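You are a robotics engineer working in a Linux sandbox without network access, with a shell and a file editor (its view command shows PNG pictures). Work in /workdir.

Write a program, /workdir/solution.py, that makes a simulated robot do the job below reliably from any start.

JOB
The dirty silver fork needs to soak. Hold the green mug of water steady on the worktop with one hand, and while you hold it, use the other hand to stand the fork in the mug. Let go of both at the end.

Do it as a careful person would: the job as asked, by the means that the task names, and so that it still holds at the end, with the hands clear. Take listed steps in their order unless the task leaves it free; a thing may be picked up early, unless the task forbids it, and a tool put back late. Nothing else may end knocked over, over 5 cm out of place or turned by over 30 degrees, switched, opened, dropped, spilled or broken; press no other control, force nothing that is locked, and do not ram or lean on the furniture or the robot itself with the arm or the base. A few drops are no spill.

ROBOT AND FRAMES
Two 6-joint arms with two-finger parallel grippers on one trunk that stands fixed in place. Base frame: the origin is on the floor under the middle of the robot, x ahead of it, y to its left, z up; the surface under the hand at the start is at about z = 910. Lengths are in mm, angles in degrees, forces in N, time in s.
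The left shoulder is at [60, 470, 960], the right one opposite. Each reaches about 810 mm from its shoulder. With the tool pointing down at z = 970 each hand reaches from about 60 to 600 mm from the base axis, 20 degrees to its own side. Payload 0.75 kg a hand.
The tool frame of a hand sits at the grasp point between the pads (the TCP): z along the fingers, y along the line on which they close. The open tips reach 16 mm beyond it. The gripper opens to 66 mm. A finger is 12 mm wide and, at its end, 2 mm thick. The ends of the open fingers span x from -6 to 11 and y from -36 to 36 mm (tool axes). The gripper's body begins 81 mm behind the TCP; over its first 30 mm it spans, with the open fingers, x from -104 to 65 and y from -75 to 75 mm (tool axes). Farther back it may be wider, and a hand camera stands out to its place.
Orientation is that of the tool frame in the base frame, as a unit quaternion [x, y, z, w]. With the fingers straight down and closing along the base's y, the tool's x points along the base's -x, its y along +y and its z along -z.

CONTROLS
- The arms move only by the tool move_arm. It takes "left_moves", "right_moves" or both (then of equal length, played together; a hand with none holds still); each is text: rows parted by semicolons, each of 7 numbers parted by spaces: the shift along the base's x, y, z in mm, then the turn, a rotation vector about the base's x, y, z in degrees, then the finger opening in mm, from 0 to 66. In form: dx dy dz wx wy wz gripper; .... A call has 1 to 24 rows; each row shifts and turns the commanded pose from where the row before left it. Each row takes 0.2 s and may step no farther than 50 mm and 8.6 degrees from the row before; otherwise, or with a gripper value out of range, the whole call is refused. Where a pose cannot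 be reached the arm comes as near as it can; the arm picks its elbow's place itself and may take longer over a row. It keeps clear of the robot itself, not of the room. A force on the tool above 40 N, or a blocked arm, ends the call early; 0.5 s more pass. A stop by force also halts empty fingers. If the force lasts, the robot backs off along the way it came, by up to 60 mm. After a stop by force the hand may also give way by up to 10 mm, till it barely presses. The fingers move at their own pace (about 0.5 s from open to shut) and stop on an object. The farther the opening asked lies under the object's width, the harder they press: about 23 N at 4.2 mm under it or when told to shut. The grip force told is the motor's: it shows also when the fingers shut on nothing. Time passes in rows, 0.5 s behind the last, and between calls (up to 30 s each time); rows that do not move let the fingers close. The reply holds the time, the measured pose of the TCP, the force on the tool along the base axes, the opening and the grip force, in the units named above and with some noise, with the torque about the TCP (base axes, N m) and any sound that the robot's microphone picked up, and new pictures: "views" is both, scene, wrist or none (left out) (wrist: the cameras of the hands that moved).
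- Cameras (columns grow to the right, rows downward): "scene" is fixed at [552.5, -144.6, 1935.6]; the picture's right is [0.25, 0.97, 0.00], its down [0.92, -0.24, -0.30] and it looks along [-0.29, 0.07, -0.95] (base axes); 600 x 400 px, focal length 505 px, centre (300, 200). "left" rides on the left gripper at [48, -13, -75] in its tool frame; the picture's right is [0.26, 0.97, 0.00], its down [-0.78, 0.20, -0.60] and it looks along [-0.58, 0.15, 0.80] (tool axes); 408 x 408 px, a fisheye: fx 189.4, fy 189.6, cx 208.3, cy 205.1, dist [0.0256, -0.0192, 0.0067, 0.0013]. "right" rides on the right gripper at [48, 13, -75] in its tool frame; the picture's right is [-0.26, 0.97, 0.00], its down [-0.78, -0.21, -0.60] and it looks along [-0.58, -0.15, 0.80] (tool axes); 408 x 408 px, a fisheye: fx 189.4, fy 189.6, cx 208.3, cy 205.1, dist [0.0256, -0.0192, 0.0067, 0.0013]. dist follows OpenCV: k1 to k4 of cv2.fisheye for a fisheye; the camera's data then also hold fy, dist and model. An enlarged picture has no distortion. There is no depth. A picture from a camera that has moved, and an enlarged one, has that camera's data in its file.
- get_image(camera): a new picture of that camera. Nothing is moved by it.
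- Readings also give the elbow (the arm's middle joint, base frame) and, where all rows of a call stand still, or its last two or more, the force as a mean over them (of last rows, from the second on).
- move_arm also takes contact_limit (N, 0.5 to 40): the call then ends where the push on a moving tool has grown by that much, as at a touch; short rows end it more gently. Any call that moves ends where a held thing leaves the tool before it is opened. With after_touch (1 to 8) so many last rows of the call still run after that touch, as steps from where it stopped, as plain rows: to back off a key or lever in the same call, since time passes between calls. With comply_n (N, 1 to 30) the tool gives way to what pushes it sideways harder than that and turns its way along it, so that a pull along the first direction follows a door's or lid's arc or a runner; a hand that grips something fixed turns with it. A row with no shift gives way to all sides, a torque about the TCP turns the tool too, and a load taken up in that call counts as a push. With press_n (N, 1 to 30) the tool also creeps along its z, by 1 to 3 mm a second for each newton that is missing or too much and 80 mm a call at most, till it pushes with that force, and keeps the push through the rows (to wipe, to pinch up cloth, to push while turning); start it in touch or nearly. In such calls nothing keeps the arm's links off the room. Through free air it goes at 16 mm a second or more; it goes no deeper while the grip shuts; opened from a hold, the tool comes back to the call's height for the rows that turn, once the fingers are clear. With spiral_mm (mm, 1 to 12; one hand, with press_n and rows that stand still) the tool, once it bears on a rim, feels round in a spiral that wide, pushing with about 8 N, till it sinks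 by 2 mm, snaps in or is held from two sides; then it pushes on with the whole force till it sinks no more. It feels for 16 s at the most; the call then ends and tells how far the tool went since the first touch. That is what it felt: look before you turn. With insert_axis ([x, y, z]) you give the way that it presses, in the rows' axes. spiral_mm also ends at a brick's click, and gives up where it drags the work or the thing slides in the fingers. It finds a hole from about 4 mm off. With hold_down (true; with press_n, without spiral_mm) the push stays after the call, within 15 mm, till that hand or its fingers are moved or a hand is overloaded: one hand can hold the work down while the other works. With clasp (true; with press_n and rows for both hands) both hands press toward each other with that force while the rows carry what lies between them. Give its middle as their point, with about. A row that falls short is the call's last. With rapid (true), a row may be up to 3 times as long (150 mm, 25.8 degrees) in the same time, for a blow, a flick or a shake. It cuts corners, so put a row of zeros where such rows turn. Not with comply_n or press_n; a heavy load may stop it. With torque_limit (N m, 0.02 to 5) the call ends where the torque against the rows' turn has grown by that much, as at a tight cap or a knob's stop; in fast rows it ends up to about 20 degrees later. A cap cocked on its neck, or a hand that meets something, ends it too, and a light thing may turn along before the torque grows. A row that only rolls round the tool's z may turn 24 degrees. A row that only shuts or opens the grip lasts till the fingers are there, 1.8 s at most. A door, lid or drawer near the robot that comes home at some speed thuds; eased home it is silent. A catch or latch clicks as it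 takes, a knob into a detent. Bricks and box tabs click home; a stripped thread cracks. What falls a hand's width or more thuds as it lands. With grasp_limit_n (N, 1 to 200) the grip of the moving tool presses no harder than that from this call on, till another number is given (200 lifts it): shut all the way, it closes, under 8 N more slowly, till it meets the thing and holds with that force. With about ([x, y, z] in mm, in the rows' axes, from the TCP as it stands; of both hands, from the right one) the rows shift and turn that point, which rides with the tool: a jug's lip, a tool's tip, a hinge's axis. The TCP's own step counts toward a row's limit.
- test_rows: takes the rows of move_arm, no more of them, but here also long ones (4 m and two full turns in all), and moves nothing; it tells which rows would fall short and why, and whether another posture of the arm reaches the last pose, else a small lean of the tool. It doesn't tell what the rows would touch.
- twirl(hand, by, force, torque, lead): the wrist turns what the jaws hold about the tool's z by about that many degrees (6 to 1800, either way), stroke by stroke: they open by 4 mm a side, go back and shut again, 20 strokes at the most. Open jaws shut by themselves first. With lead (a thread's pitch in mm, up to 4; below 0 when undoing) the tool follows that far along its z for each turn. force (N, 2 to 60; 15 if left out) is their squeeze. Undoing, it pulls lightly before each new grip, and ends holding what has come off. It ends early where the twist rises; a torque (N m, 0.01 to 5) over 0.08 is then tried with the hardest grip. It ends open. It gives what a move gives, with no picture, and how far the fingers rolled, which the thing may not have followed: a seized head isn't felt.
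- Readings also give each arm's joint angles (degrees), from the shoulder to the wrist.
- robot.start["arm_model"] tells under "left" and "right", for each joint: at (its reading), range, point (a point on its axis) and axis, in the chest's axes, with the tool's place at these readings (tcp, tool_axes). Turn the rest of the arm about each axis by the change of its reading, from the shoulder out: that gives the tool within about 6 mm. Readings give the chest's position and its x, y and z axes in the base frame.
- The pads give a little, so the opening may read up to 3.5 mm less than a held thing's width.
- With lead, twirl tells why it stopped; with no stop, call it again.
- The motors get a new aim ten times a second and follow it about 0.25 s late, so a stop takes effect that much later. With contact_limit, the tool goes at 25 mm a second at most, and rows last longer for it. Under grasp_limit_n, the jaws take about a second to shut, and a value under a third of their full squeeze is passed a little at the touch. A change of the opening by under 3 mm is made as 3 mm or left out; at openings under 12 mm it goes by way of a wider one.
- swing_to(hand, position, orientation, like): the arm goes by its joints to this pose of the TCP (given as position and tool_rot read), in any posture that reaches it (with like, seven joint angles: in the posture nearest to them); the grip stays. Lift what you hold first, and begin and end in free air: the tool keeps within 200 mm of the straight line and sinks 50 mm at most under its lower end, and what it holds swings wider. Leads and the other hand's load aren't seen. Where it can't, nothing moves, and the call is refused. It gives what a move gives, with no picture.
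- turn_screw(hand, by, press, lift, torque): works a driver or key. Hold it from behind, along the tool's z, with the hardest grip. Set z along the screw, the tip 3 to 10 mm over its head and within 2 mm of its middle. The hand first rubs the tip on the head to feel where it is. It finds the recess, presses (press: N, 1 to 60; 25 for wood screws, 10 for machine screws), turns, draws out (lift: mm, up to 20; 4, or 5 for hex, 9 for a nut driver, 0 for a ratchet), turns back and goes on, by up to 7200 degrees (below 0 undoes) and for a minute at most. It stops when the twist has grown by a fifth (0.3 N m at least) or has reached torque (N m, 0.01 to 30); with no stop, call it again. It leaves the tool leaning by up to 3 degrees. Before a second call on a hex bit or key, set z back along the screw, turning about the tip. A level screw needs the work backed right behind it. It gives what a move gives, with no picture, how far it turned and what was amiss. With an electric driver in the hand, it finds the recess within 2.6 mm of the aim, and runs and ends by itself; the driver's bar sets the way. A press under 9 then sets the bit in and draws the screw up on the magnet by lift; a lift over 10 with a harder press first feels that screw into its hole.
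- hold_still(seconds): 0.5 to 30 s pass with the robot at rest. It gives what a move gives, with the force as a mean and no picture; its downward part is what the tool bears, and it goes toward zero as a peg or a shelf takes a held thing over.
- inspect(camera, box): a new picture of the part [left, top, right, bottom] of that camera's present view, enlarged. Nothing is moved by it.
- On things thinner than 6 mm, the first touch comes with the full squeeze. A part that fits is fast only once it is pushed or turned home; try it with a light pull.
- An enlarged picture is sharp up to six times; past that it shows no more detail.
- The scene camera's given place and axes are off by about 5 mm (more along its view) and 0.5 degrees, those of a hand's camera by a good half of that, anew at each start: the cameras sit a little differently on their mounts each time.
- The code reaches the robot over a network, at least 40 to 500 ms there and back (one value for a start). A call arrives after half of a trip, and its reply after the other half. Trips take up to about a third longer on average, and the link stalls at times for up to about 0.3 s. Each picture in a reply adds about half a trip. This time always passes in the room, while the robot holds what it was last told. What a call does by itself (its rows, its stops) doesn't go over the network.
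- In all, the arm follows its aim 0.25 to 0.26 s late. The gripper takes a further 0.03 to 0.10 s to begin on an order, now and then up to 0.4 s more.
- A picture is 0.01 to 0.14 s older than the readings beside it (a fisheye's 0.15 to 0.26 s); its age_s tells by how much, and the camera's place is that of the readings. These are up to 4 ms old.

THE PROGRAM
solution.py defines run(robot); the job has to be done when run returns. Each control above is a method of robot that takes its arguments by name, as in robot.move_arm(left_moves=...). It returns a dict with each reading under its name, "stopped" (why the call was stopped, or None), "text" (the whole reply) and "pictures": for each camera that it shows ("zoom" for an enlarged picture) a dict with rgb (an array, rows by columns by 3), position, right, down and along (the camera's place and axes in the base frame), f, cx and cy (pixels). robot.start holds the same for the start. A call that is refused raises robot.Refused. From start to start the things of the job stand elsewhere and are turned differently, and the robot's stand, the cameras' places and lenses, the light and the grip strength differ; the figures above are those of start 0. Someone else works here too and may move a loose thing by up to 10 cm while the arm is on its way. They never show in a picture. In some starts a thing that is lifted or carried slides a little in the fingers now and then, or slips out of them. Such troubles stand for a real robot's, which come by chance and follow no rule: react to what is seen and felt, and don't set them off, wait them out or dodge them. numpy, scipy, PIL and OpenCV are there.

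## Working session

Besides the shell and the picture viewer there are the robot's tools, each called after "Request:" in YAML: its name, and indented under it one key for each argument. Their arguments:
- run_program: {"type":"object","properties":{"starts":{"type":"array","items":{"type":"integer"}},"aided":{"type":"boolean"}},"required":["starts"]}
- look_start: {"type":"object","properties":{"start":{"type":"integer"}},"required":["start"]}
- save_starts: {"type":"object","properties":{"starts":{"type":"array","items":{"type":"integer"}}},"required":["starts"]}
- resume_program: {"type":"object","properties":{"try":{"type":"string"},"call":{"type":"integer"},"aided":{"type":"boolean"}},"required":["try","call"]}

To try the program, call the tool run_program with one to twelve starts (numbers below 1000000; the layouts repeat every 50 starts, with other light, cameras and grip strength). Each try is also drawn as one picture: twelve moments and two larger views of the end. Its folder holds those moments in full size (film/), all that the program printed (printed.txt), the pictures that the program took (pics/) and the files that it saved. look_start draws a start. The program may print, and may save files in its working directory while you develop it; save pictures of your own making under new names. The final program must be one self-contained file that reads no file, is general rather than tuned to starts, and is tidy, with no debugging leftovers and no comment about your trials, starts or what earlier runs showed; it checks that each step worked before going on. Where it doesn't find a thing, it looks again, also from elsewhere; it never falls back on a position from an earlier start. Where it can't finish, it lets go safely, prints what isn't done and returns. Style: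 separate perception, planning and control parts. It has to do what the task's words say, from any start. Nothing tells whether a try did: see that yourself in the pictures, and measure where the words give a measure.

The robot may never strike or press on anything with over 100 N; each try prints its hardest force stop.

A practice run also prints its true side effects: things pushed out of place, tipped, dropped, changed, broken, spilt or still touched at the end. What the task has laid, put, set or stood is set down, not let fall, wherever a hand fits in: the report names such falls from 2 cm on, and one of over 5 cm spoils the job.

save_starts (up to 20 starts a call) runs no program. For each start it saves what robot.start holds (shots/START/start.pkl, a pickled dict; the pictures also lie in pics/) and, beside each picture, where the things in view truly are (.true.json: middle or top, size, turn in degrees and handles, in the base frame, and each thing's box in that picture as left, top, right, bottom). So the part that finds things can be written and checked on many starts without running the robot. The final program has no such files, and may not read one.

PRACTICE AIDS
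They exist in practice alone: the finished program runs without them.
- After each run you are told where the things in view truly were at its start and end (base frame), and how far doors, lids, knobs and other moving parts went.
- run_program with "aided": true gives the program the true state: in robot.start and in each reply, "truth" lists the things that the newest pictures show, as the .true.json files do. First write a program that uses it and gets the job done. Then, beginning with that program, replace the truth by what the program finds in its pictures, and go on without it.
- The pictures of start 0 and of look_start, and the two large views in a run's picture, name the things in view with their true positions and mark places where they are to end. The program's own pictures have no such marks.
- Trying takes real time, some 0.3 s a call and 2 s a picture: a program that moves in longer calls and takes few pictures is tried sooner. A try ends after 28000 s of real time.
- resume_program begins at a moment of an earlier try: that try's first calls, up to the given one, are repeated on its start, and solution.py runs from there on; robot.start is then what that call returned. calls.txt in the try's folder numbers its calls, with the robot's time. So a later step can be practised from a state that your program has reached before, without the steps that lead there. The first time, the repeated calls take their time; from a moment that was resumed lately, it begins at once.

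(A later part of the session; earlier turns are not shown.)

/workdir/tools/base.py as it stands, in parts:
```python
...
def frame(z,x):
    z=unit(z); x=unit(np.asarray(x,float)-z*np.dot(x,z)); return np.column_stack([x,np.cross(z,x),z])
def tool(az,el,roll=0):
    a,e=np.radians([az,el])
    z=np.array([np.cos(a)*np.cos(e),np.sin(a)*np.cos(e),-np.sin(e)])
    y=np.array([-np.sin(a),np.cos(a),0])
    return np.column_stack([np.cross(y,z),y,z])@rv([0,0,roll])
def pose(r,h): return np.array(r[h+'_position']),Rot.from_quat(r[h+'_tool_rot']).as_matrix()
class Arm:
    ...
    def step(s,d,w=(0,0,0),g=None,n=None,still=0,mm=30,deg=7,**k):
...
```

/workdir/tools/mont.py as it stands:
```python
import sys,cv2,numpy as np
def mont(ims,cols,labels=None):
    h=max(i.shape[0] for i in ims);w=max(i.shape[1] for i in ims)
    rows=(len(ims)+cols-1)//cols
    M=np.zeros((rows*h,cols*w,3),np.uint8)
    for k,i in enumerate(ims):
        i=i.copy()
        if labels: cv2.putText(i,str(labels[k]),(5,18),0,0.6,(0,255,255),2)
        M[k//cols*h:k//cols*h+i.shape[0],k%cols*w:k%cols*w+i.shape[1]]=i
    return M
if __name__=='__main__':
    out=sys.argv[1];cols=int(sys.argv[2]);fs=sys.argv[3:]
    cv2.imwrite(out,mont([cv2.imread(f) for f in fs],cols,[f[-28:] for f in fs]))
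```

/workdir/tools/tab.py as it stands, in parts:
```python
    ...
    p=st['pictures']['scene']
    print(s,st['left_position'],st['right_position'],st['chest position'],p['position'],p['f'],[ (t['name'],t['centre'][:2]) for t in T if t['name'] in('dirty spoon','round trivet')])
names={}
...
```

View /workdir/view/a.png

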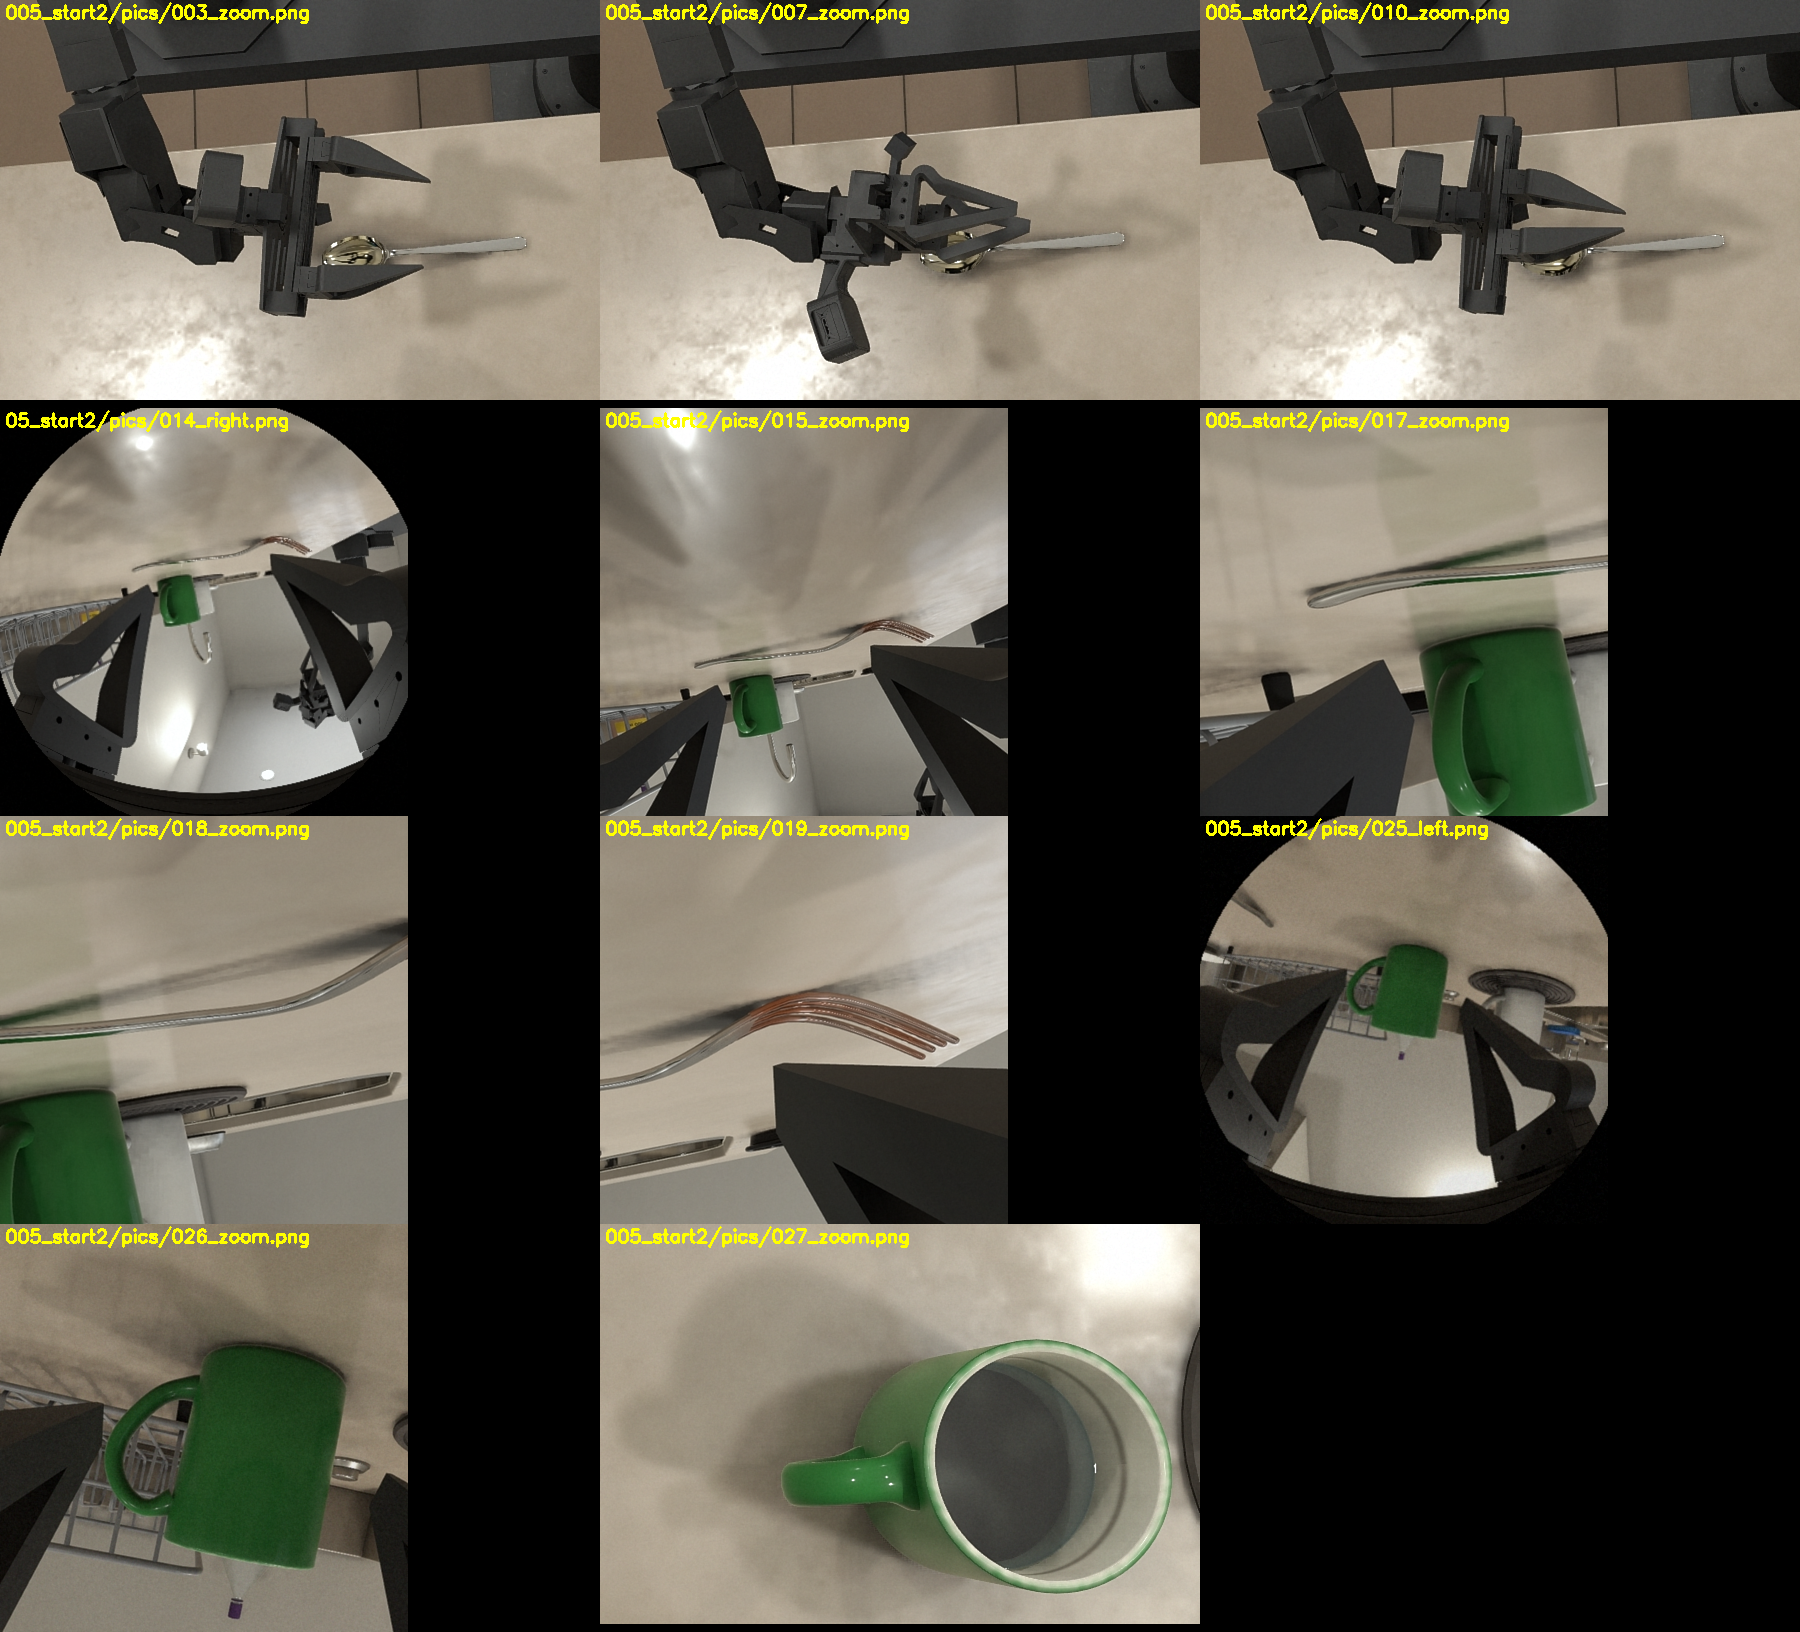

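```bash
cd /workdir; cat > tools/rect.py <<'E'
import json,cv2,numpy as np,sys
sys.path.insert(0,'/workdir/tools')
from base import *
from mont import mont
def load(f):
    p=json.load(open(f.replace('.png','.json')))
    for k in ('position','right','down','along','dist'):
        if k in p: p[k]=np.array(p[k],float)
    p['rgb']=cv2.imread(f)[:,:,::-1].copy();return p
def proj(pic,P):
    d=np.asarray(P,float)-pic['position'];x,y,z=d@pic['right'],d@pic['down'],d@pic['along']
    if 'dist' in pic:
        r=np.hypot(x,y)+1e-9;t=np.arctan2(r,z);k=pic['dist'];td=t*(1+k[0]*t**2+k[1]*t**4+k[2]*t**6+k[3]*t**8)
        return np.stack([pic['cx']+pic['f']*td*x/r,pic['cy']+pic['fy']*td*y/r],-1)
    return np.stack([pic['cx']+pic['f']*x/z,pic['cy']+pic['f']*y/z],-1)
def rect(pic,o,a,b,ar,br,sc=3,grid=20,gain=1):
    A,B=np.meshgrid(np.arange(ar[0],ar[1],1/sc),np.arange(br[1],br[0],-1/sc))
    u=proj(pic,np.asarray(o)+A[...,None]*np.asarray(a)+B[...,None]*np.asarray(b)).astype(np.float32)
    im=cv2.convertScaleAbs(cv2.remap(pic['rgb'][:,:,::-1].copy(),u[...,0],u[...,1],cv2.INTER_CUBIC),alpha=gain)
    if grid:
        for x in range(int(np.ceil(ar[0]/grid))*grid,ar[1],grid):
            X=int((x-ar[0])*sc);im[::3,X]=(0,255,255);cv2.putText(im,str(x),(X+1,10),0,0.35,(0,0,255),1)
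        for y in range(int(np.ceil(br[0]/grid))*grid,br[1],grid):
            Y=min(im.shape[0]-1,int((br[1]-y)*sc));im[Y,::3]=(0,255,255);cv2.putText(im,str(y),(0,Y-1),0,0.35,(0,0,255),1)
    return im
E
cat > /tmp/a.py <<'E'
import sys;sys.path.insert(0,'/workdir/tools')
from rect import *
P='runs/005_start2/pics/'
R=tool(83,0);a=rect(load(P+'003_zoom.png'),[399.4,-229.3,1100.3],R[:,2],R[:,1],(-240,40),(-100,100),gain=1.6)
R=tool(83,0,90);b=rect(load(P+'007_zoom.png'),[402.2,-229.6,1098.4],R[:,2],R[:,0],(-240,40),(-130,80),gain=1.6)
c=rect(load(P+'026_zoom.png'),[582,213,910],[0,-1,0],[0,0,1],(-60,100),(-20,120),sc=4.5,grid=10)
d=rect(load(P+'027_zoom.png'),[582,213,1005],[0,-1,0],[1,0,0],(-60,100),(-60,60),sc=5,grid=10)
cv2.imwrite('view/a.png',mont([a,b,c,d],2))
dd=np.array([np.cos(np.radians(173)),np.sin(np.radians(173)),0])
e=rect(load(P+'015_zoom.png'),[455,37,910],dd,[0,0,1],(-120,120),(-20,50),sc=6,grid=10)
dd=np.array([np.cos(np.radians(-40)),np.sin(np.radians(-40)),0])
f=rect(load('runs/003_start0/pics/001_zoom.png'),[447,-51,918],dd,np.cross([0,0,1],dd),(-120,120),(-35,35),sc=6,grid=10,gain=1.4)
cv2.imwrite('view/b.png',mont([e,f],1))
E
python3 /tmp/a.py
```

```text
(no output)
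```

View /workdir/view/a.png

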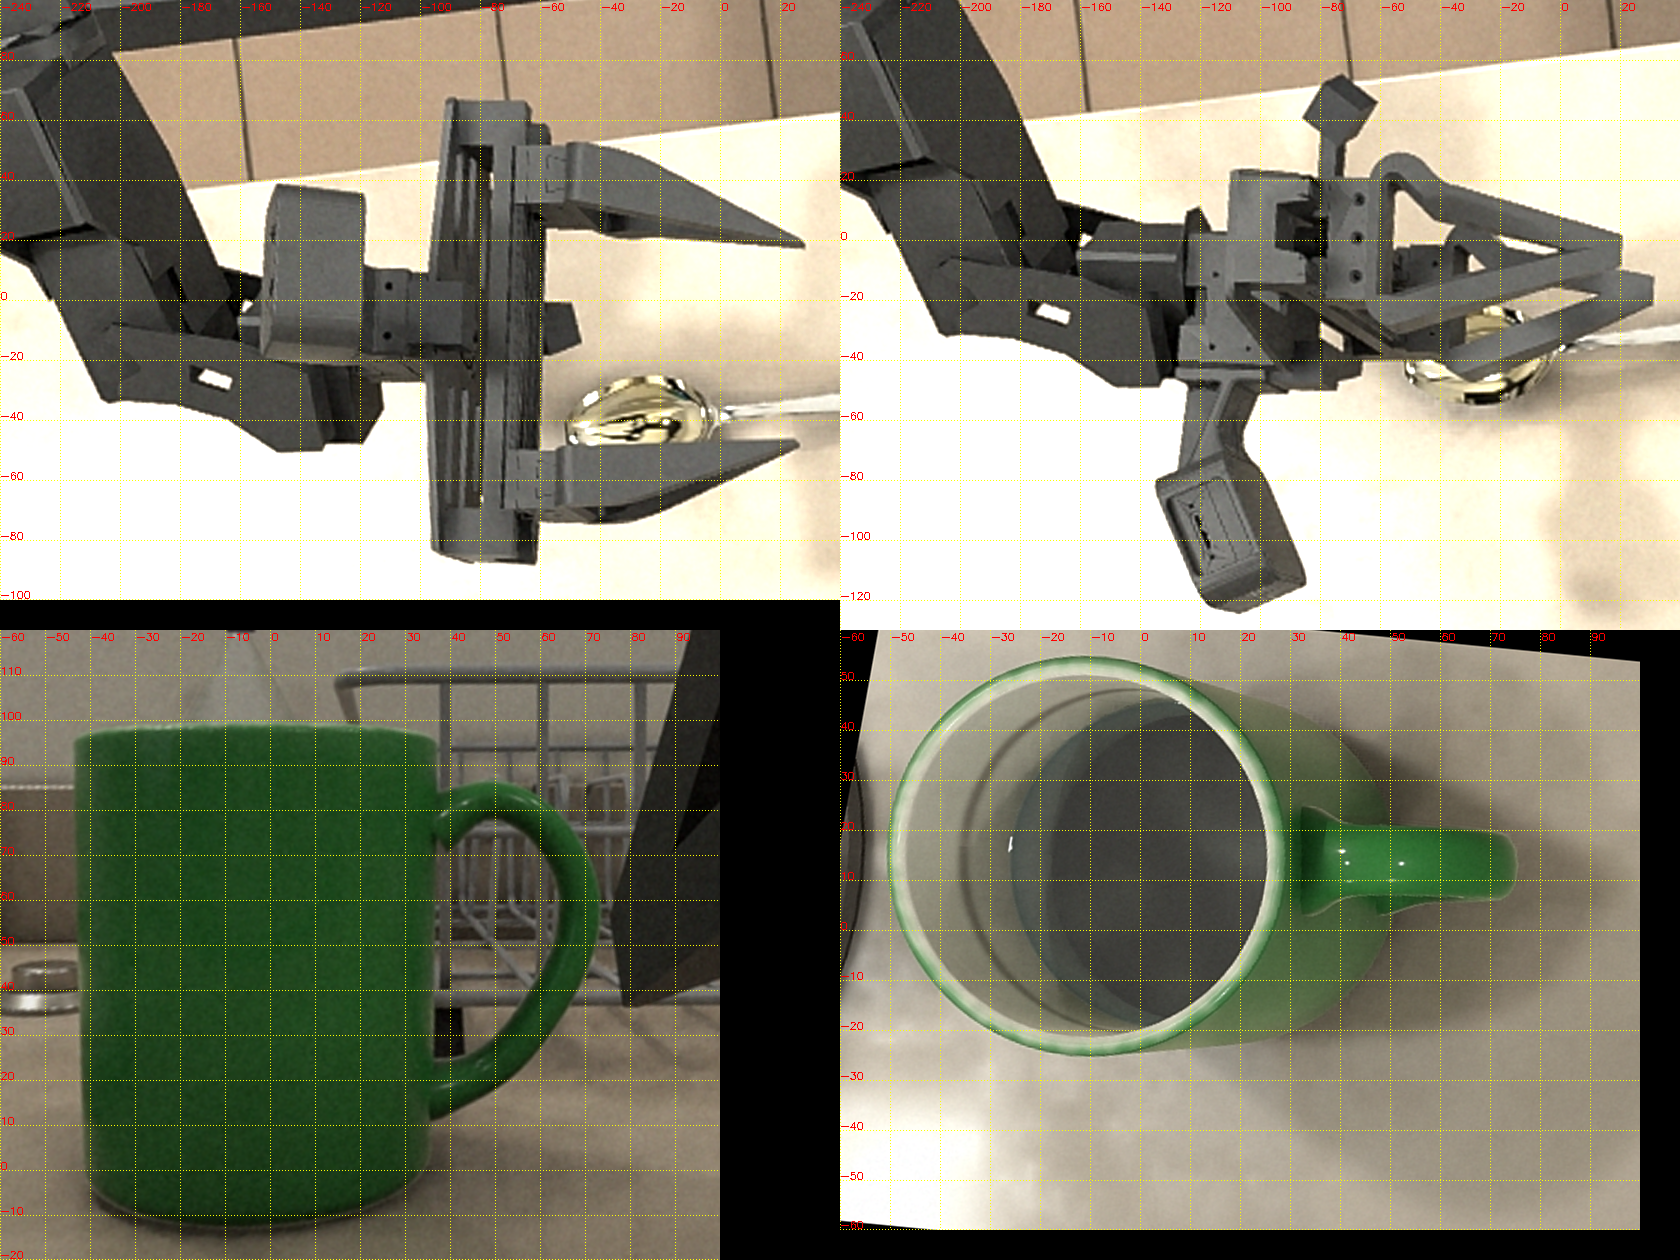

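View /workdir/view/b.png

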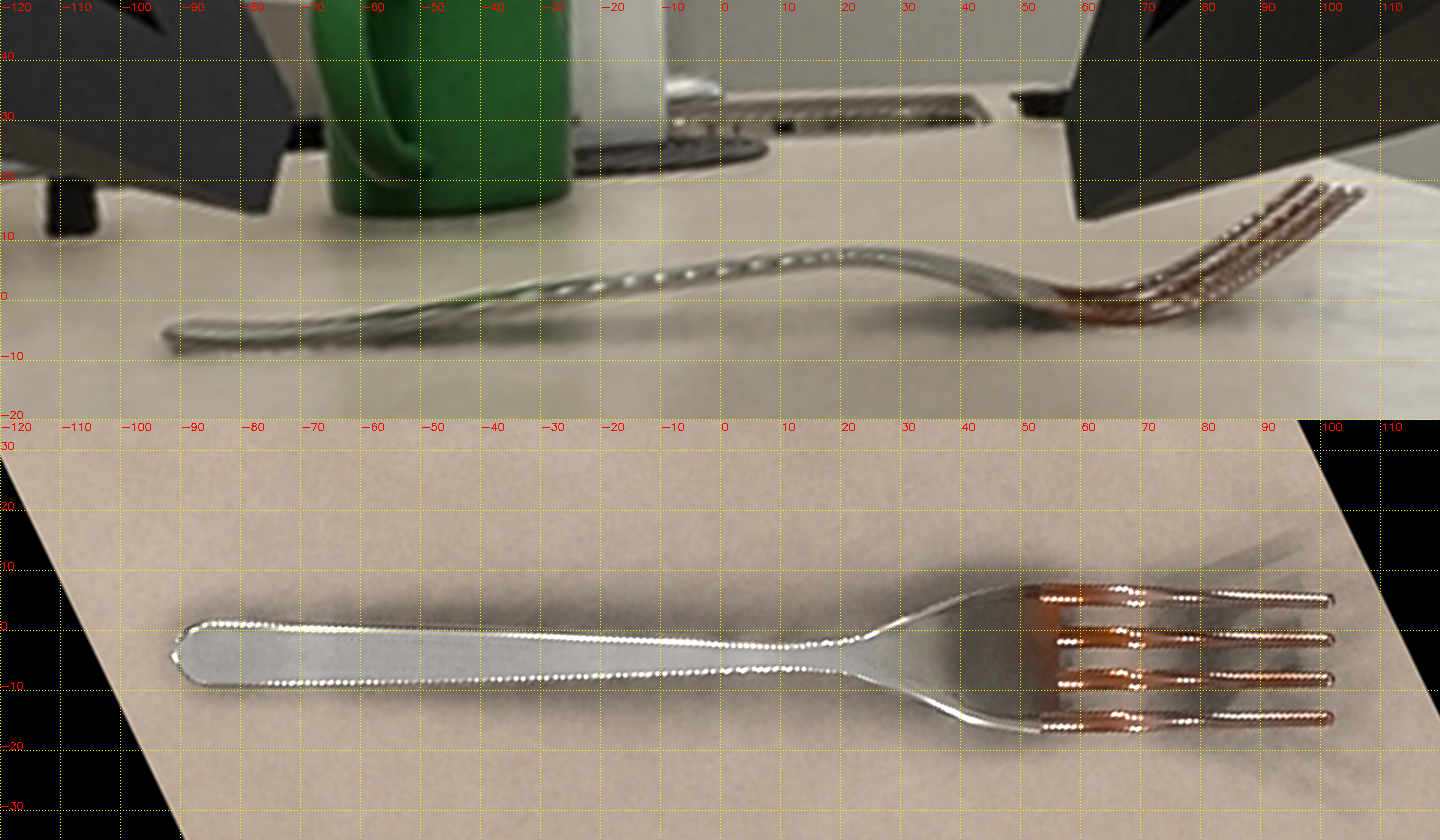

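```bash
cd /workdir
mkdir -p src; cat > src/00_head.py <<'E'
"""Stand the dirty fork in the green mug while the other hand holds the mug steady.

Parts: shapes and geometry, perception (pictures to poses), planning (poses to grips and
paths), control (the arms), and the job, which checks each step before it takes the next.
Lengths are in mm, angles in degrees, forces in N; poses are 4 x 4 matrices in the base frame.
"""
import itertools
from dataclasses import dataclass

import cv2
import numpy as np
from scipy import ndimage
from scipy.optimize import least_squares
from scipy.spatial.transform import Rotation

HANDS = ("left", "right")
WORKTOP = 910.0
X, Y, Z = np.eye(3)


# ======================================================================================
# Geometry
# ======================================================================================

def unit(v):
    v = np.asarray(v, float)
    return v / np.maximum(np.linalg.norm(v, axis=-1, keepdims=True), 1e-9)


def wrap(angle):
    return (angle + 180.0) % 360.0 - 180.0


def heading(angle):
    """The level unit vector that points this way."""
    a = np.radians(angle)
    return np.stack([np.cos(a), np.sin(a), np.zeros_like(a)], -1)


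def bearing(v):
    return np.degrees(np.arctan2(v[..., 1], v[..., 0]))


def turn(rotvec):
    """The pose that turns by this rotation vector."""
    rotvec = np.asarray(rotvec, float)
    pose = np.tile(np.eye(4), rotvec.shape[:-1] + (1, 1))
    matrices = Rotation.from_rotvec(rotvec.reshape(-1, 3), degrees=True).as_matrix()
    pose[..., :3, :3] = matrices.reshape(rotvec.shape[:-1] + (3, 3))
    return pose


def about(axis, angle):
    return turn(np.asarray(angle, float)[..., None] * axis)


def shift(offset):
    offset = np.asarray(offset, float)
    pose = np.tile(np.eye(4), offset.shape[:-1] + (1, 1))
    pose[..., :3, 3] = offset
    return pose


def place(pose):
    return pose[..., :3, 3]


def carry(pose, points):
    """Points given in a pose's frame, in the frame that the pose is given in."""
    return np.asarray(points, float) @ np.swapaxes(pose[..., :3, :3], -1, -2) + place(pose)[..., None, :]


def spot(pose, point):
    return carry(pose, [point])[..., 0, :]


def inverse(pose):
    return np.linalg.inv(pose)


def gap(start, goal):
    """The shift and the rotation vector, in base axes, that lead from one pose to another."""
    rotvec = Rotation.from_matrix(goal[:3, :3] @ start[:3, :3].T).as_rotvec(degrees=True)
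    return np.concatenate([place(goal) - place(start), rotvec])


def nudge(pose, step):
    """The pose after a step such as gap() gives."""
    moved = turn(step[3:]) @ pose
    moved[:3, 3] = place(pose) + step[:3]
    return moved


def standing(x, y, yaw):
    """The pose of a thing that rests on the worktop."""
    return shift(np.stack(np.broadcast_arrays(x, y, WORKTOP), -1)) @ about(Z, yaw)


def yaw_of(pose):
    return bearing(pose[..., :3, 0])


def grid(*values):
    """Every combination of the values, one array for each kind."""
    return np.array(list(itertools.product(*values)), float).T


# ======================================================================================
# Shapes
# ======================================================================================

# The mug's frame: origin under its middle, x toward the handle, z up.
MUG_RADIUS, MUG_FOOT_RADIUS, MUG_BORE = 39.3, 37.8, 35.3
MUG_HEIGHT, MUG_FLOOR = 95.0, 6.0
HANDLE_WIDTH, HANDLE_THICKNESS = 14.0, 7.5
HANDLE_LINE = np.array([(r, 0.0, z) for r, z in [
    (42, 78.5), (47, 81), (54, 82), (60, 80), (65.5, 76), (70, 70), (72.5, 63), (73, 56),
    (72, 48.5), (69, 40), (64.5, 32.5), (58.5, 26), (51, 21), (43, 18)]])

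# The fork's frame as it lies face up: origin under its middle, x toward the tines, z up.
# Its profile: x, the height of the blade and half its width.
FORK_PROFILE = np.array([
    (-97.5, 1.5, 1.5), (-95, 1.5, 4.3), (-90, 1.5, 5.6), (-80, 1.8, 5.4), (-60, 3.4, 4.9),
    (-45, 5.3, 4.5), (-27, 7.5, 3.9), (-5, 10.5, 2.9), (5, 11.8, 2.5), (15, 12.4, 2.9),
    (20, 12.2, 4.0), (25, 11.3, 6.1), (30, 10.0, 8.3), (35, 8.2, 10.3), (40, 6.2, 11.6),
    (47, 3.7, 12.3), (55, 1.8, 12.2), (62, 1.3, 12.1), (68, 2.2, 12.0), (75, 5.2, 11.8),
    (85, 11.8, 11.5), (97.5, 20.8, 11.0)])
FORK_END, FORK_TINES_ROOT = 97.5, 51.0
FORK_TIP = np.array([FORK_END, 0.0, 20.8])
FORK_RISE = 5.7  # by how much the line from the handle's end to the tips rises


def fork_height(x):
    return np.interp(x, FORK_PROFILE[:, 0], FORK_PROFILE[:, 1])


def fork_half_width(x):
    return np.interp(x, FORK_PROFILE[:, 0], FORK_PROFILE[:, 2])


def fork_points(x, y=0.0):
    x, y = np.broadcast_arrays(np.asarray(x, float), y)
    return np.stack([x, y, fork_height(x)], -1)


def fork_balls():
    """Balls (x, y, z, radius) that cover the fork."""
    x = np.linspace(-92, 88, 11)
    return np.column_stack([fork_points(x), np.maximum(fork_half_width(x), 5.0)])


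# The tool's frame is the robot's: z along the fingers, y along the line on which they close.
OPEN = 66.0
TIP_REACH, TIP_HALF_WIDTH = 16.0, 6.0
FINGER_SECTIONS = [  # z, half the distance of the two balls, their radius
    (11, 4.0, 3.0), (2, 6.0, 4.5), (-8, 7.0, 6.3), (-20, 8.5, 8.5), (-36, 11.0, 11.5),
    (-54, 15.0, 13.0), (-72, 9.0, 13.0)]
FINGER_BALLS = 4 * len(FINGER_SECTIONS)


def hand_balls(hand, opening):
    """Balls (x, y, z, radius) that cover a gripper: first the fingers, from the tips on."""
    fingers = [(sx * x, sy * (opening / 2 + 0.85 * r), z, r)
               for z, x, r in FINGER_SECTIONS for sx in (-1, 1) for sy in (-1, 1)]
    rail = [(x, y, -96, 21) for x in (-10, 10) for y in (-58, -29, 0, 29, 58)]
    cameras = [(-88, 0, -116, 32), (-50, 0, -118, 22), (53, 13 if hand == "right" else -13, -78, 15)]
    wrist = [(0, 0, -135, 38), (0, 0, -170, 38), (0, 0, -200, 40)]
    return np.array(fingers + rail + cameras + wrist, float)


def carry_balls(pose, balls):
    centres = carry(pose, balls[:, :3])
    return np.concatenate([centres, np.broadcast_to(balls[:, 3:], centres.shape[:-1] + (1,))], -1)


E
cat > src/30_kin.py <<'E'
# ======================================================================================
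# Planning
# ======================================================================================

class Kinematics:
    """One arm as a chain: swivel, shoulder, elbow, forearm roll, wrist bend, tool roll."""

    TOOL_AT_ZERO = np.array([[0, 0, 1, 0], [0, 1, 0, 0], [-1, 0, 0, 0], [0, 0, 0, 1]], float)
    USED = [0, 1, 3, 4, 5, 6]

    def __init__(self, hand, start):
        model = start["arm_model"][hand]
        points = np.array(model["point"]) + start["chest position"]
        shoulder, elbow, wrist = points[[1, 3, 5]]
        self.hand, self.shoulder = hand, shoulder
        self.upper, self.fore = np.linalg.norm(elbow - shoulder), np.linalg.norm(wrist - elbow)
        self.palm = np.linalg.norm(np.add(model["tcp"], start["chest position"]) - wrist)
        mirror = np.sign(model["axis"][0][2])
        self.signs = np.array([mirror, 1, 1, mirror, 1, mirror])
        self.low, self.high = np.array(model["range"])[self.USED].T
        at = self.angles(model["at"])
        upper = elbow - shoulder
        self.crook = np.degrees(np.arctan2(upper @ heading(at[0]), upper[2])) - at[1]

    def angles(self, reading):
        return np.array(reading)[self.USED] * self.signs

    def joints(self, q):
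        """Where the elbow and the wrist are."""
        out = heading(q[..., 0])
        lean, dip = np.radians(q[..., 1:2] + self.crook), np.radians(q[..., 1:2] + q[..., 2:3] - 90)
        elbow = self.shoulder + self.upper * (np.sin(lean) * out + np.cos(lean) * Z)
        return elbow, elbow + self.fore * (np.cos(dip) * out - np.sin(dip) * Z)

    def forward(self, q):
        q = np.asarray(q, float)
        return (shift(self.joints(q)[1]) @ about(Z, q[..., 0]) @ about(Y, q[..., 1] + q[..., 2] - 90)
                @ about(X, q[..., 3]) @ about(Y, q[..., 4]) @ about(X, q[..., 5])
                @ self.TOOL_AT_ZERO @ shift(self.palm * Z))

    def solve(self, pose, like=None):
        """Joint angles for tool poses, and how much reach is left (below 0: out of reach).

        Of the wrist's two postures it is the one with the less rolled forearm, or the one
        that is nearer to the angles in like."""
        offset = place(pose) - self.palm * pose[..., :3, 2] - self.shoulder
        distance = np.linalg.norm(offset, axis=-1)
        a, b = self.upper, self.fore
        span = np.clip(distance, abs(a - b) + 1, a + b)
        inner = np.degrees(np.arccos(np.clip((a * a + b * b - span ** 2) / (2 * a * b), -1, 1)))
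        rise = np.degrees(np.arcsin(offset[..., 2] / distance)
                          + np.arccos(np.clip((a * a + span ** 2 - b * b) / (2 * a * span), -1, 1)))
        swivel, shoulder, elbow = bearing(offset), 90 - rise - self.crook, 180 + self.crook - inner
        m = about(Y, 90 - shoulder - elbow) @ about(Z, -swivel) @ pose @ self.TOOL_AT_ZERO.T
        bend = np.degrees(np.arccos(np.clip(m[..., 0, 0], -1, 1)))
        roll = np.degrees(np.arctan2(m[..., 1, 0], -m[..., 2, 0]))
        spin = np.degrees(np.arctan2(m[..., 0, 1], m[..., 0, 2]))
        first = np.stack([swivel, shoulder, elbow, roll, bend, spin], -1)
        second = np.stack([swivel, shoulder, elbow, wrap(roll + 180), -bend, wrap(spin + 180)], -1)
        if like is None:
            other = np.abs(roll) > 135
        else:
            other = np.abs(second - like).sum(-1) < np.abs(first - like).sum(-1)
        return np.where(other[..., None], second, first), a + b - distance

    def strain(self, q, spare_reach):
        """A cost that grows toward the limits of the arm and is infinite at them."""
        margin = np.minimum(q - self.low, self.high - q)[..., [0, 1, 3, 4, 5]].min(-1)
        cost = (ramp(margin, 20, 4) + 1.5 * ramp(spare_reach, 60, 8) + 0.8 * ramp(np.abs(q[..., 4]), 22, 0)
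                + 0.3 * ramp(-np.abs(q[..., 3]), -80, -140))
        return np.where((margin < 4) | (spare_reach < 8) | (q[..., 2] > self.high[2] - 12), np.inf, cost)

    def balls(self, q, opening, held=None):
        """Balls that cover the gripper, the links, and the fork if it is held at this pose in the tool."""
        tool = self.forward(q)
        elbow, wrist = self.joints(q)
        links = [wrist + t * (elbow - wrist) for t in (0.17, 0.35, 0.55, 0.78, 1.0)]
        links += [elbow + t * (self.shoulder - elbow) for t in (0.25, 0.5)]
        links = np.stack(links, -2)
        parts = [carry_balls(tool, hand_balls(self.hand, opening)),
                 np.concatenate([links, np.full(links.shape[:-1] + (1,), 38.0)], -1)]
        if held is not None:
            parts.append(carry_balls(tool @ held, fork_balls()))
        return np.concatenate(parts, -2)


def ramp(value, free, full):
    """0 on the far side of free, 1 at full, growing as a square."""
    return np.maximum((free - value) / (free - full), 0.0) ** 2


def clearance(first, second):
    """The least distance between two sets of balls; leading axes are broadcast."""
    a, b = first[..., :3], second[..., :3]
    squares = (a * a).sum(-1)[..., :, None] + (b * b).sum(-1)[..., None, :] - 2 * a @ np.swapaxes(b, -1, -2)
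    return (np.sqrt(np.maximum(squares, 0)) - first[..., :, None, 3] - second[..., None, :, 3]).min((-1, -2))


def mug_clearance(balls, mug):
    """The least distance from the balls to the mug, taken as a solid body with its handle."""
    local = carry(inverse(mug), balls[..., :3])
    side, above = np.hypot(local[..., 0], local[..., 1]) - MUG_RADIUS, local[..., 2] - MUG_HEIGHT
    body = np.hypot(np.maximum(side, 0), np.maximum(above, 0)) + np.minimum(np.maximum(side, above), 0)
    handle = carry_balls(mug, np.column_stack([HANDLE_LINE[::2], np.full(7, HANDLE_WIDTH / 2)]))
    return np.minimum((body - balls[..., 3]).min(-1), clearance(balls, handle))


def height(balls):
    """How far the lowest of the balls is above the worktop."""
    return (balls[..., 2] - balls[..., 3]).min(-1) - WORKTOP


E
cat > src/31_plan.py <<'E'
# ---- The ways to take the fork, to hold the mug and to stand the fork in it ----------

FORK_OPENING = 34.0      # how far the fingers are open round the fork
BACK_OFF = 65.0          # from how far back a hand looks at what it is about to take
HOVER = 22.0             # how high the tines wait above the rim


def fork_grip(along, pitch, cant, flip):
    """The tool's pose in the fork's frame, with the finger ends down at the worktop.

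    along: where the fingers cross the handle; pitch: the angle from the tines' direction down
    to the fingers'; cant: the lean to the side; flip: 180 turns the camera to the other side."""
    tool = about(X, cant) @ about(Y, pitch) @ Kinematics.TOOL_AT_ZERO @ about(Z, flip)
    slope = np.abs(tool[..., 2, 0])
    tips = np.stack(np.broadcast_arrays(
        along + np.sign(tool[..., 0, 2]) * np.minimum(6 * slope, 3), 0.0,
        TIP_HALF_WIDTH * slope + 5 * np.abs(tool[..., 2, 1])), -1)
    return shift(tips) @ tool @ shift(-TIP_REACH * Z)


def mug_grips():
    """Tool poses in the mug's frame that hold it: poses, costs, and whether it is by the handle."""
    slope, swing, flip = grid((25, 35, 45, 55, 65, 78, 90), (-30, -15, 0, 15, 30), (0, 180))
    arc = np.minimum(slope, 58)
    bar = np.array([52.0, 0, 60.5]) + 21.3 * np.stack([np.cos(np.radians(arc)), 0 * arc, np.sin(np.radians(arc))], -1)
    by_handle = (shift(bar) @ about(Z, 180.0) @ about(Y, arc) @ about(Z, swing) @ about(Y, slope - arc)
                 @ Kinematics.TOOL_AT_ZERO @ about(Z, flip) @ shift(-4 * Z))
    handle_cost = 0.5 * (swing / 30) ** 2 + 0.3 * ((slope - 45) / 40) ** 2 + 0.15 * (flip > 0)
    where, side, slope, flip = grid(np.arange(45, 316, 15), (-90, 90), (42, 52, 64, 78), (0, 180))
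    wall = (MUG_BORE + 1) * heading(where) + (MUG_HEIGHT - 5) * Z
    by_rim = (shift(wall) @ about(Z, where + side) @ about(Y, slope) @ Kinematics.TOOL_AT_ZERO
              @ about(Z, flip) @ shift(-4 * Z))
    rim_cost = 1.5 + 0.4 * ((slope - 60) / 20) ** 2 + 0.15 * (flip > 0)
    return (np.concatenate([by_handle, by_rim]), np.concatenate([handle_cost, rim_cost]),
            np.arange(len(by_handle) + len(by_rim)) < len(by_handle))


def fork_in_mug(facing, toward, lean):
    """The fork's pose with its tips on the mug's floor, relative to the middle of the mug's foot.

    It faces one way, and its handle leans toward another way by the angle lean."""
    upright = about(Z, facing) @ about(Y, 90.0 + FORK_RISE) @ shift(-FORK_TIP)
    aside = 0.5 * (MUG_HEIGHT - MUG_FLOOR) * np.tan(np.radians(lean))
    tips = MUG_FLOOR * Z - np.asarray(aside)[..., None] * heading(toward) + 5 * heading(facing)
    return shift(tips) @ about(heading(toward + 90), lean) @ upright


def fork_on_way(final, rise):
    """The fork's pose when its tips are this far above their final place, and nearer the middle."""
    tips = spot(final, FORK_TIP)
    share = min(rise / (MUG_HEIGHT - MUG_FLOOR), 1.0)
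    return shift(tips * [-share, -share, 0] + rise * Z) @ final


def backed_off(tool, distance=BACK_OFF):
    return tool @ shift(-distance * Z)


@dataclass
class Finish:
    """How the job is ended, once the fork is in a hand."""
    cost: float
    hold: np.ndarray      # the holding tool in the mug's frame
    by_handle: bool
    final: np.ndarray     # the fork, as fork_in_mug gives it
    info: tuple = ()


class Planner:
    def __init__(self, start):
        self.arms = {hand: Kinematics(hand, start) for hand in HANDS}
        self.clutter = lambda balls: np.zeros(balls.shape[:-2])

    def line(self, hand, poses):
        """Joint angles and the cost for tool poses that are passed in turn (first axis)."""
        arm = self.arms[hand]
        q, spare = arm.solve(poses, like=arm.solve(poses[0])[0])
        jump = np.abs(np.diff(q, axis=0)).max((0, -1))
        return q, np.where(jump > 75, np.inf, arm.strain(q, spare).max(0) + 0.5 * ramp(-jump, -25, -75))

    def picks(self, hand, tools, mug):
        """The cost of taking the fork with each of these tool poses."""
        q, cost = self.line(hand, np.stack([tools, backed_off(tools), shift(50 * Z) @ tools]))
        usable = np.isfinite(cost)
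        balls = np.concatenate(self.arms[hand].balls(q[:2, usable], OPEN), -2)
        body = self.arms[hand].balls(q[0, usable], OPEN)[:, FINGER_BALLS:]
        near, low = mug_clearance(balls, mug), height(body)
        cost[usable] += np.where((near < 12) | (low < 12), np.inf,
                                 ramp(near, 45, 12) + 0.7 * ramp(low, 40, 12) + self.clutter(body))
        return cost

    def holds(self, hand, mug, count=60):
        """The best ways for this hand to hold the mug."""
        grips, cost, by_handle = mug_grips()
        tools = mug @ grips
        q, strain = self.line(hand, np.stack([tools, backed_off(tools)]))
        balls = self.arms[hand].balls(q, FORK_OPENING)
        body = balls[0, :, FINGER_BALLS:]
        near, low = mug_clearance(body, mug), height(body)
        cost = cost + strain + np.where((near < 12) | (low < 25), np.inf, ramp(low, 70, 25) * 0.5 + self.clutter(body))
        best = np.concatenate([cheapest(np.where(kind, cost, np.inf), count) for kind in (by_handle, ~by_handle)])
        return grips[best], cost[best], by_handle[best], balls[0, best], balls[1, best]

    def finish(self, hand, held, mug, holds, count=60):
        """The best way to stand the fork, which this hand holds at the pose held, in the held mug."""
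        grips, hold_cost, by_handle, hold_balls, leave_balls = holds
        arm, foot = self.arms[hand], shift(place(mug))
        facing, side, lean = grid(np.arange(0, 360, 15), (0, 40, -40, 90, -90, 140, -140, 180), (8, 16, 24))
        final = fork_in_mug(facing, facing + side, lean)
        depth = MUG_HEIGHT - MUG_FLOOR
        tools = np.stack([foot @ fork_on_way(final, rise) @ inverse(held) for rise in (depth + HOVER, depth / 2, 0)])
        q, cost = self.line(hand, np.concatenate([tools, [backed_off(tools[-1], 50)]]))
        cost += 0.5 * ((lean - 20) / 12) ** 2 + 0.4 * np.abs(np.sin(np.radians(side)))
        usable = np.flatnonzero(np.isfinite(cost))
        if not len(usable) or not len(grips):
            return None
        low = arm.balls(q[2, usable], FORK_OPENING)
        near, above = mug_clearance(low, mug), height(low)
        cost[usable] += np.where((near < 8) | (above < 30), np.inf,
                                 ramp(near, 25, 8) + 0.5 * ramp(above, 80, 30) + self.clutter(low))
        best = cheapest(cost, count)
        if not len(best):
            return None
        swept = np.concatenate(list(arm.balls(q[:3, best], FORK_OPENING, held)), -2)
        rest = carry_balls(foot @ fork_in_mug(facing[best], (facing + side)[best], 33.0 + 0 * best), fork_balls()[:5])
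        room = np.stack([clearance(s.astype(np.float32) - np.append(place(mug), 0).astype(np.float32),
                                   hold_balls.astype(np.float32) - np.append(place(mug), 0).astype(np.float32)) for s in swept])
        after = clearance(rest[:, None], np.concatenate([hold_balls, leave_balls], -2)[None])
        total = cost[best, None] + hold_cost[None] + 2 * ramp(room, 35, 8) + ramp(after, 35, 8)
        total[(room < 8) | (after < 8)] = np.inf
        i, j = np.unravel_index(np.argmin(total), total.shape)
        if not np.isfinite(total[i, j]):
            return None
        k = best[i]
        return Finish(total[i, j], grips[j], by_handle[j], final[k], (facing[k], side[k], lean[k], round(float(room[i, j])), hold_cost[j].round(1), cost[k].round(1)))


def cheapest(cost, count):
    order = np.argsort(cost)[:count]
    return order[np.isfinite(cost[order])]


E
cat > tools/lib.py <<'E'
import glob,pickle,json,sys,time
sys.path.insert(0,'/workdir/tools')
for f in sorted(glob.glob('/workdir/src/*.py')): exec(compile(open(f).read(),f,'exec'))
np.set_printoptions(precision=1,suppress=True,linewidth=170)
def shot(s):
    st=pickle.load(open(f'/workdir/shots/{s}/start.pkl','rb'))
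    T=json.load(open(f'/workdir/shots/{s}/pics/000_scene.true.json'))['things']
    return st,*true_poses(T)
def true_poses(T):
    m=[t for t in T if t['name']=='dirty mug' and t['foot_top_z'][0]<914]
    f=[t for t in T if t['name']=='dirty fork']
    mug=fork=None
    if m: m=m[0];c=np.array(m['centre'])-18.8*heading(m['yaw']);mug=standing(c[0],c[1],m['yaw'])
    if f: f=f[0];fork=standing(*f['centre'][:2],f['yaw'])
    return mug,fork
E
cat > /tmp/a.py <<'E'
import sys;sys.path.insert(0,'/workdir/tools')
from lib import *
st,mug,fork=shot(0)
P=Planner(st)
for h in HANDS:
    K=P.arms[h];q=K.angles(st[h+'_joint angles']);T=K.forward(q);print(K.upper,K.fore,K.palm,K.crook,place(T),st[h+'_position'],K.solve(T),q)
for s in range(40):
    st,mug,fork=shot(s);t=time.time();o=''
    for h,oth in (('right','left'),('left','right')):
        H=P.holds(oth,mug);best=None;bf=9
        for pitch in (50,60,75,90,105):
          for flip in (0,180):
            cants=np.array([0,-8,8,-16,16.]);G=fork_grip(-40.,pitch+0*cants,cants,flip+0*cants)
            pc=P.picks(h,fork@G,mug)+(cants/12)**2;k=np.argmin(pc)
            F=P.finish(h,inverse(G[k]),mug,H)
            if F: bf=min(bf,F.cost)
            if F and np.isfinite(pc[k]) and (best is None or F.cost+pc[k]<best[0]): best=(F.cost+pc[k],pitch,flip,cants[k],pc[k],F)
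        o+=f' | {h[0]} fin{bf:.1f} '+('-' if best is None else f"{best[0]:.1f} p{best[1]} f{best[2]} c{best[3]:.0f} pk{best[4]:.1f} {'H' if best[5].by_handle else 'R'} {[float(x) for x in best[5].info]}")
    print(s,f'{time.time()-t:.1f}s',o)
E
python3 /tmp/a.py
```

```text
305.84469915301787 299.9762323918347 199.7072607593425 11.226047155884142 [ 312.5  278.3 1157.7] [312.7, 278.6, 1157.4] (array([-37.2,  -4.9,  76.8,   0. , 108.6, -37.1]), np.float64(96.50359138976984)) [-37.2  -4.9  76.8  -0.  108.6 -37.1]
305.8098755763129 300.10083305449183 199.80382879214298 11.214686494634336 [ 300.3 -470.3 1158.9] [300.5, -470.5, 1158.6] (array([  0. , -19.3,  90.7,  -0.1, 108.9,  -0.1]), np.float64(139.99725941014373)) [  0.  -19.3  90.7  -0.1 108.9  -0.1]
0 0.3s  | r fin4.6 5.7 p90 f180 c8 pk1.1 H [270.0, -90.0, 24.0, 8.0, 1.1, 1.5] | l fin9.0 -
1 2.2s  | r fin0.1 - | l fin0.2 -
2 0.1s  | r fin9.0 - | l fin9.0 -
3 0.9s  | r fin0.1 0.1 p60 f180 c0 pk0.0 H [210.0, 0.0, 16.0, 42.0, 0.0, 0.1] | l fin9.0 -
4 2.1s  | r fin0.2 0.2 p60 f180 c0 pk0.0 H [285.0, 0.0, 16.0, 38.0, 0.1, 0.1] | l fin9.0 -
5 1.1s  | r fin9.0 - | l fin0.3 1.2 p50 f0 c-8 pk0.8 H [150.0, 180.0, 16.0, 38.0, 0.3, 0.1]
6 2.0s  | r fin0.1 0.1 p60 f180 c0 pk0.0 H [270.0, 0.0, 16.0, 38.0, 0.0, 0.1] | l fin9.0 -
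7 0.9s  | r fin0.6 2.0 p105 f180 c0 pk0.1 H [240.0, 180.0, 8.0, 29.0, 0.6, 1.1] | l fin9.0 -
8 1.6s  | r fin0.1 1.8 p90 f180 c-8 pk1.0 H [255.0, 90.0, 16.0, 37.0, 0.0, 0.7] | l fin0.2 -
9 2.7s  | r fin0.2 0.7 p90 f180 c0 pk0.0 H [285.0, 90.0, 16.0, 42.0, 0.1, 0.6] | l fin0.1 -
10 0.5s  | r fin9.0 - | l fin0.2 -
11 1.6s  | r fin0.1 0.1 p60 f180 c0 pk0.0 H [210.0, 0.0, 16.0, 40.0, 0.0, 0.1] | l fin9.0 -
12 0.8s  | r fin1.0 3.3 p105 f180 c-8 pk1.2 H [240.0, -90.0, 24.0, 24.0, 0.5, 1.3] | l fin9.0 -
13 1.1s  | r fin0.2 1.3 p105 f180 c0 pk0.0 H [240.0, 180.0, 8.0, 33.0, 0.2, 1.1] | l fin5.2 8.4 p75 f0 c16 pk3.1 R [180.0, -140.0, 24.0, 9.0, 3.0, 0.4]
14 1.6s  | r fin9.0 - | l fin0.1 1.6 p50 f0 c0 pk1.4 H [180.0, 0.0, 16.0, 46.0, 0.0, 0.1]
15 0.1s  | r fin9.0 - | l fin9.0 -
16 1.4s  | r fin0.6 0.6 p60 f180 c0 pk0.0 H [195.0, 0.0, 16.0, 37.0, 0.5, 0.1] | l fin9.0 -
17 0.2s  | r fin9.0 - | l fin0.9 -
18 1.0s  | r fin9.0 - | l fin0.1 -
19 1.8s  | r fin0.6 - | l fin9.0 -
20 1.4s  | r fin0.1 0.1 p60 f180 c0 pk0.0 H [195.0, 0.0, 16.0, 46.0, 0.0, 0.1] | l fin9.0 -
21 1.1s  | r fin2.0 2.2 p90 f180 c0 pk0.1 H [195.0, 90.0, 24.0, 28.0, 1.3, 0.6] | l fin9.0 -
22 1.9s  | r fin0.7 3.4 p105 f180 c-8 pk1.6 H [165.0, 140.0, 16.0, 28.0, 0.6, 1.0] | l fin3.0 -
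23 1.4s  | r fin0.2 0.3 p60 f180 c0 pk0.0 H [255.0, 0.0, 24.0, 37.0, 0.1, 0.1] | l fin9.0 -
24 1.2s  | r fin0.8 1.4 p75 f180 c8 pk0.6 H [270.0, 0.0, 16.0, 32.0, 0.5, 0.2] | l fin0.1 -
25 0.9s  | r fin2.6 - | l fin9.0 -
26 1.8s  | r fin1.6 1.6 p60 f180 c0 pk0.0 H [180.0, 40.0, 24.0, 24.0, 0.9, 0.3] | l fin1.6 2.3 p50 f0 c-8 pk0.7 H [60.0, 0.0, 16.0, 32.0, 1.5, 0.1]
27 1.3s  | r fin0.2 0.2 p60 f180 c0 pk0.0 H [255.0, 0.0, 16.0, 39.0, 0.1, 0.1] | l fin0.1 -
28 0.3s  | r fin9.0 - | l fin0.3 -
29 1.3s  | r fin9.0 - | l fin0.1 -
30 1.5s  | r fin0.6 2.4 p105 f180 c8 pk0.8 H [255.0, -140.0, 16.0, 28.0, 0.5, 1.0] | l fin9.0 -
31 1.0s  | r fin0.1 0.1 p75 f180 c0 pk0.0 H [225.0, 0.0, 16.0, 41.0, 0.0, 0.1] | l fin9.0 -
32 0.8s  | r fin2.3 3.0 p60 f180 c8 pk0.6 H [210.0, 40.0, 24.0, 15.0, 0.9, 0.4] | l fin9.0 -
33 1.1s  | r fin0.1 0.2 p60 f180 c0 pk0.1 H [255.0, 0.0, 16.0, 40.0, 0.0, 0.1] | l fin9.0 -
34 2.4s  | r fin0.1 2.0 p105 f180 c-8 pk1.2 H [225.0, 180.0, 16.0, 36.0, 0.0, 0.8] | l fin9.0 -
35 1.2s  | r fin0.1 1.9 p105 f180 c-8 pk0.8 H [225.0, 180.0, 8.0, 33.0, 0.0, 1.1] | l fin9.0 -
36 0.1s  | r fin2.2 - | l fin9.0 -
37 0.4s  | r fin0.2 - | l fin9.0 -
38 0.2s  | r fin0.4 0.9 p60 f180 c0 pk0.3 H [240.0, 0.0, 24.0, 46.0, 0.0, 0.5] | l fin9.0 -
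39 2.2s  | r fin0.1 0.1 p60 f180 c0 pk0.0 H [270.0, 0.0, 16.0, 42.0, 0.0, 0.1] | l fin0.2 0.6 p50 f0 c0 pk0.3 H [75.0, 0.0, 16.0, 39.0, 0.1, 0.1]
```

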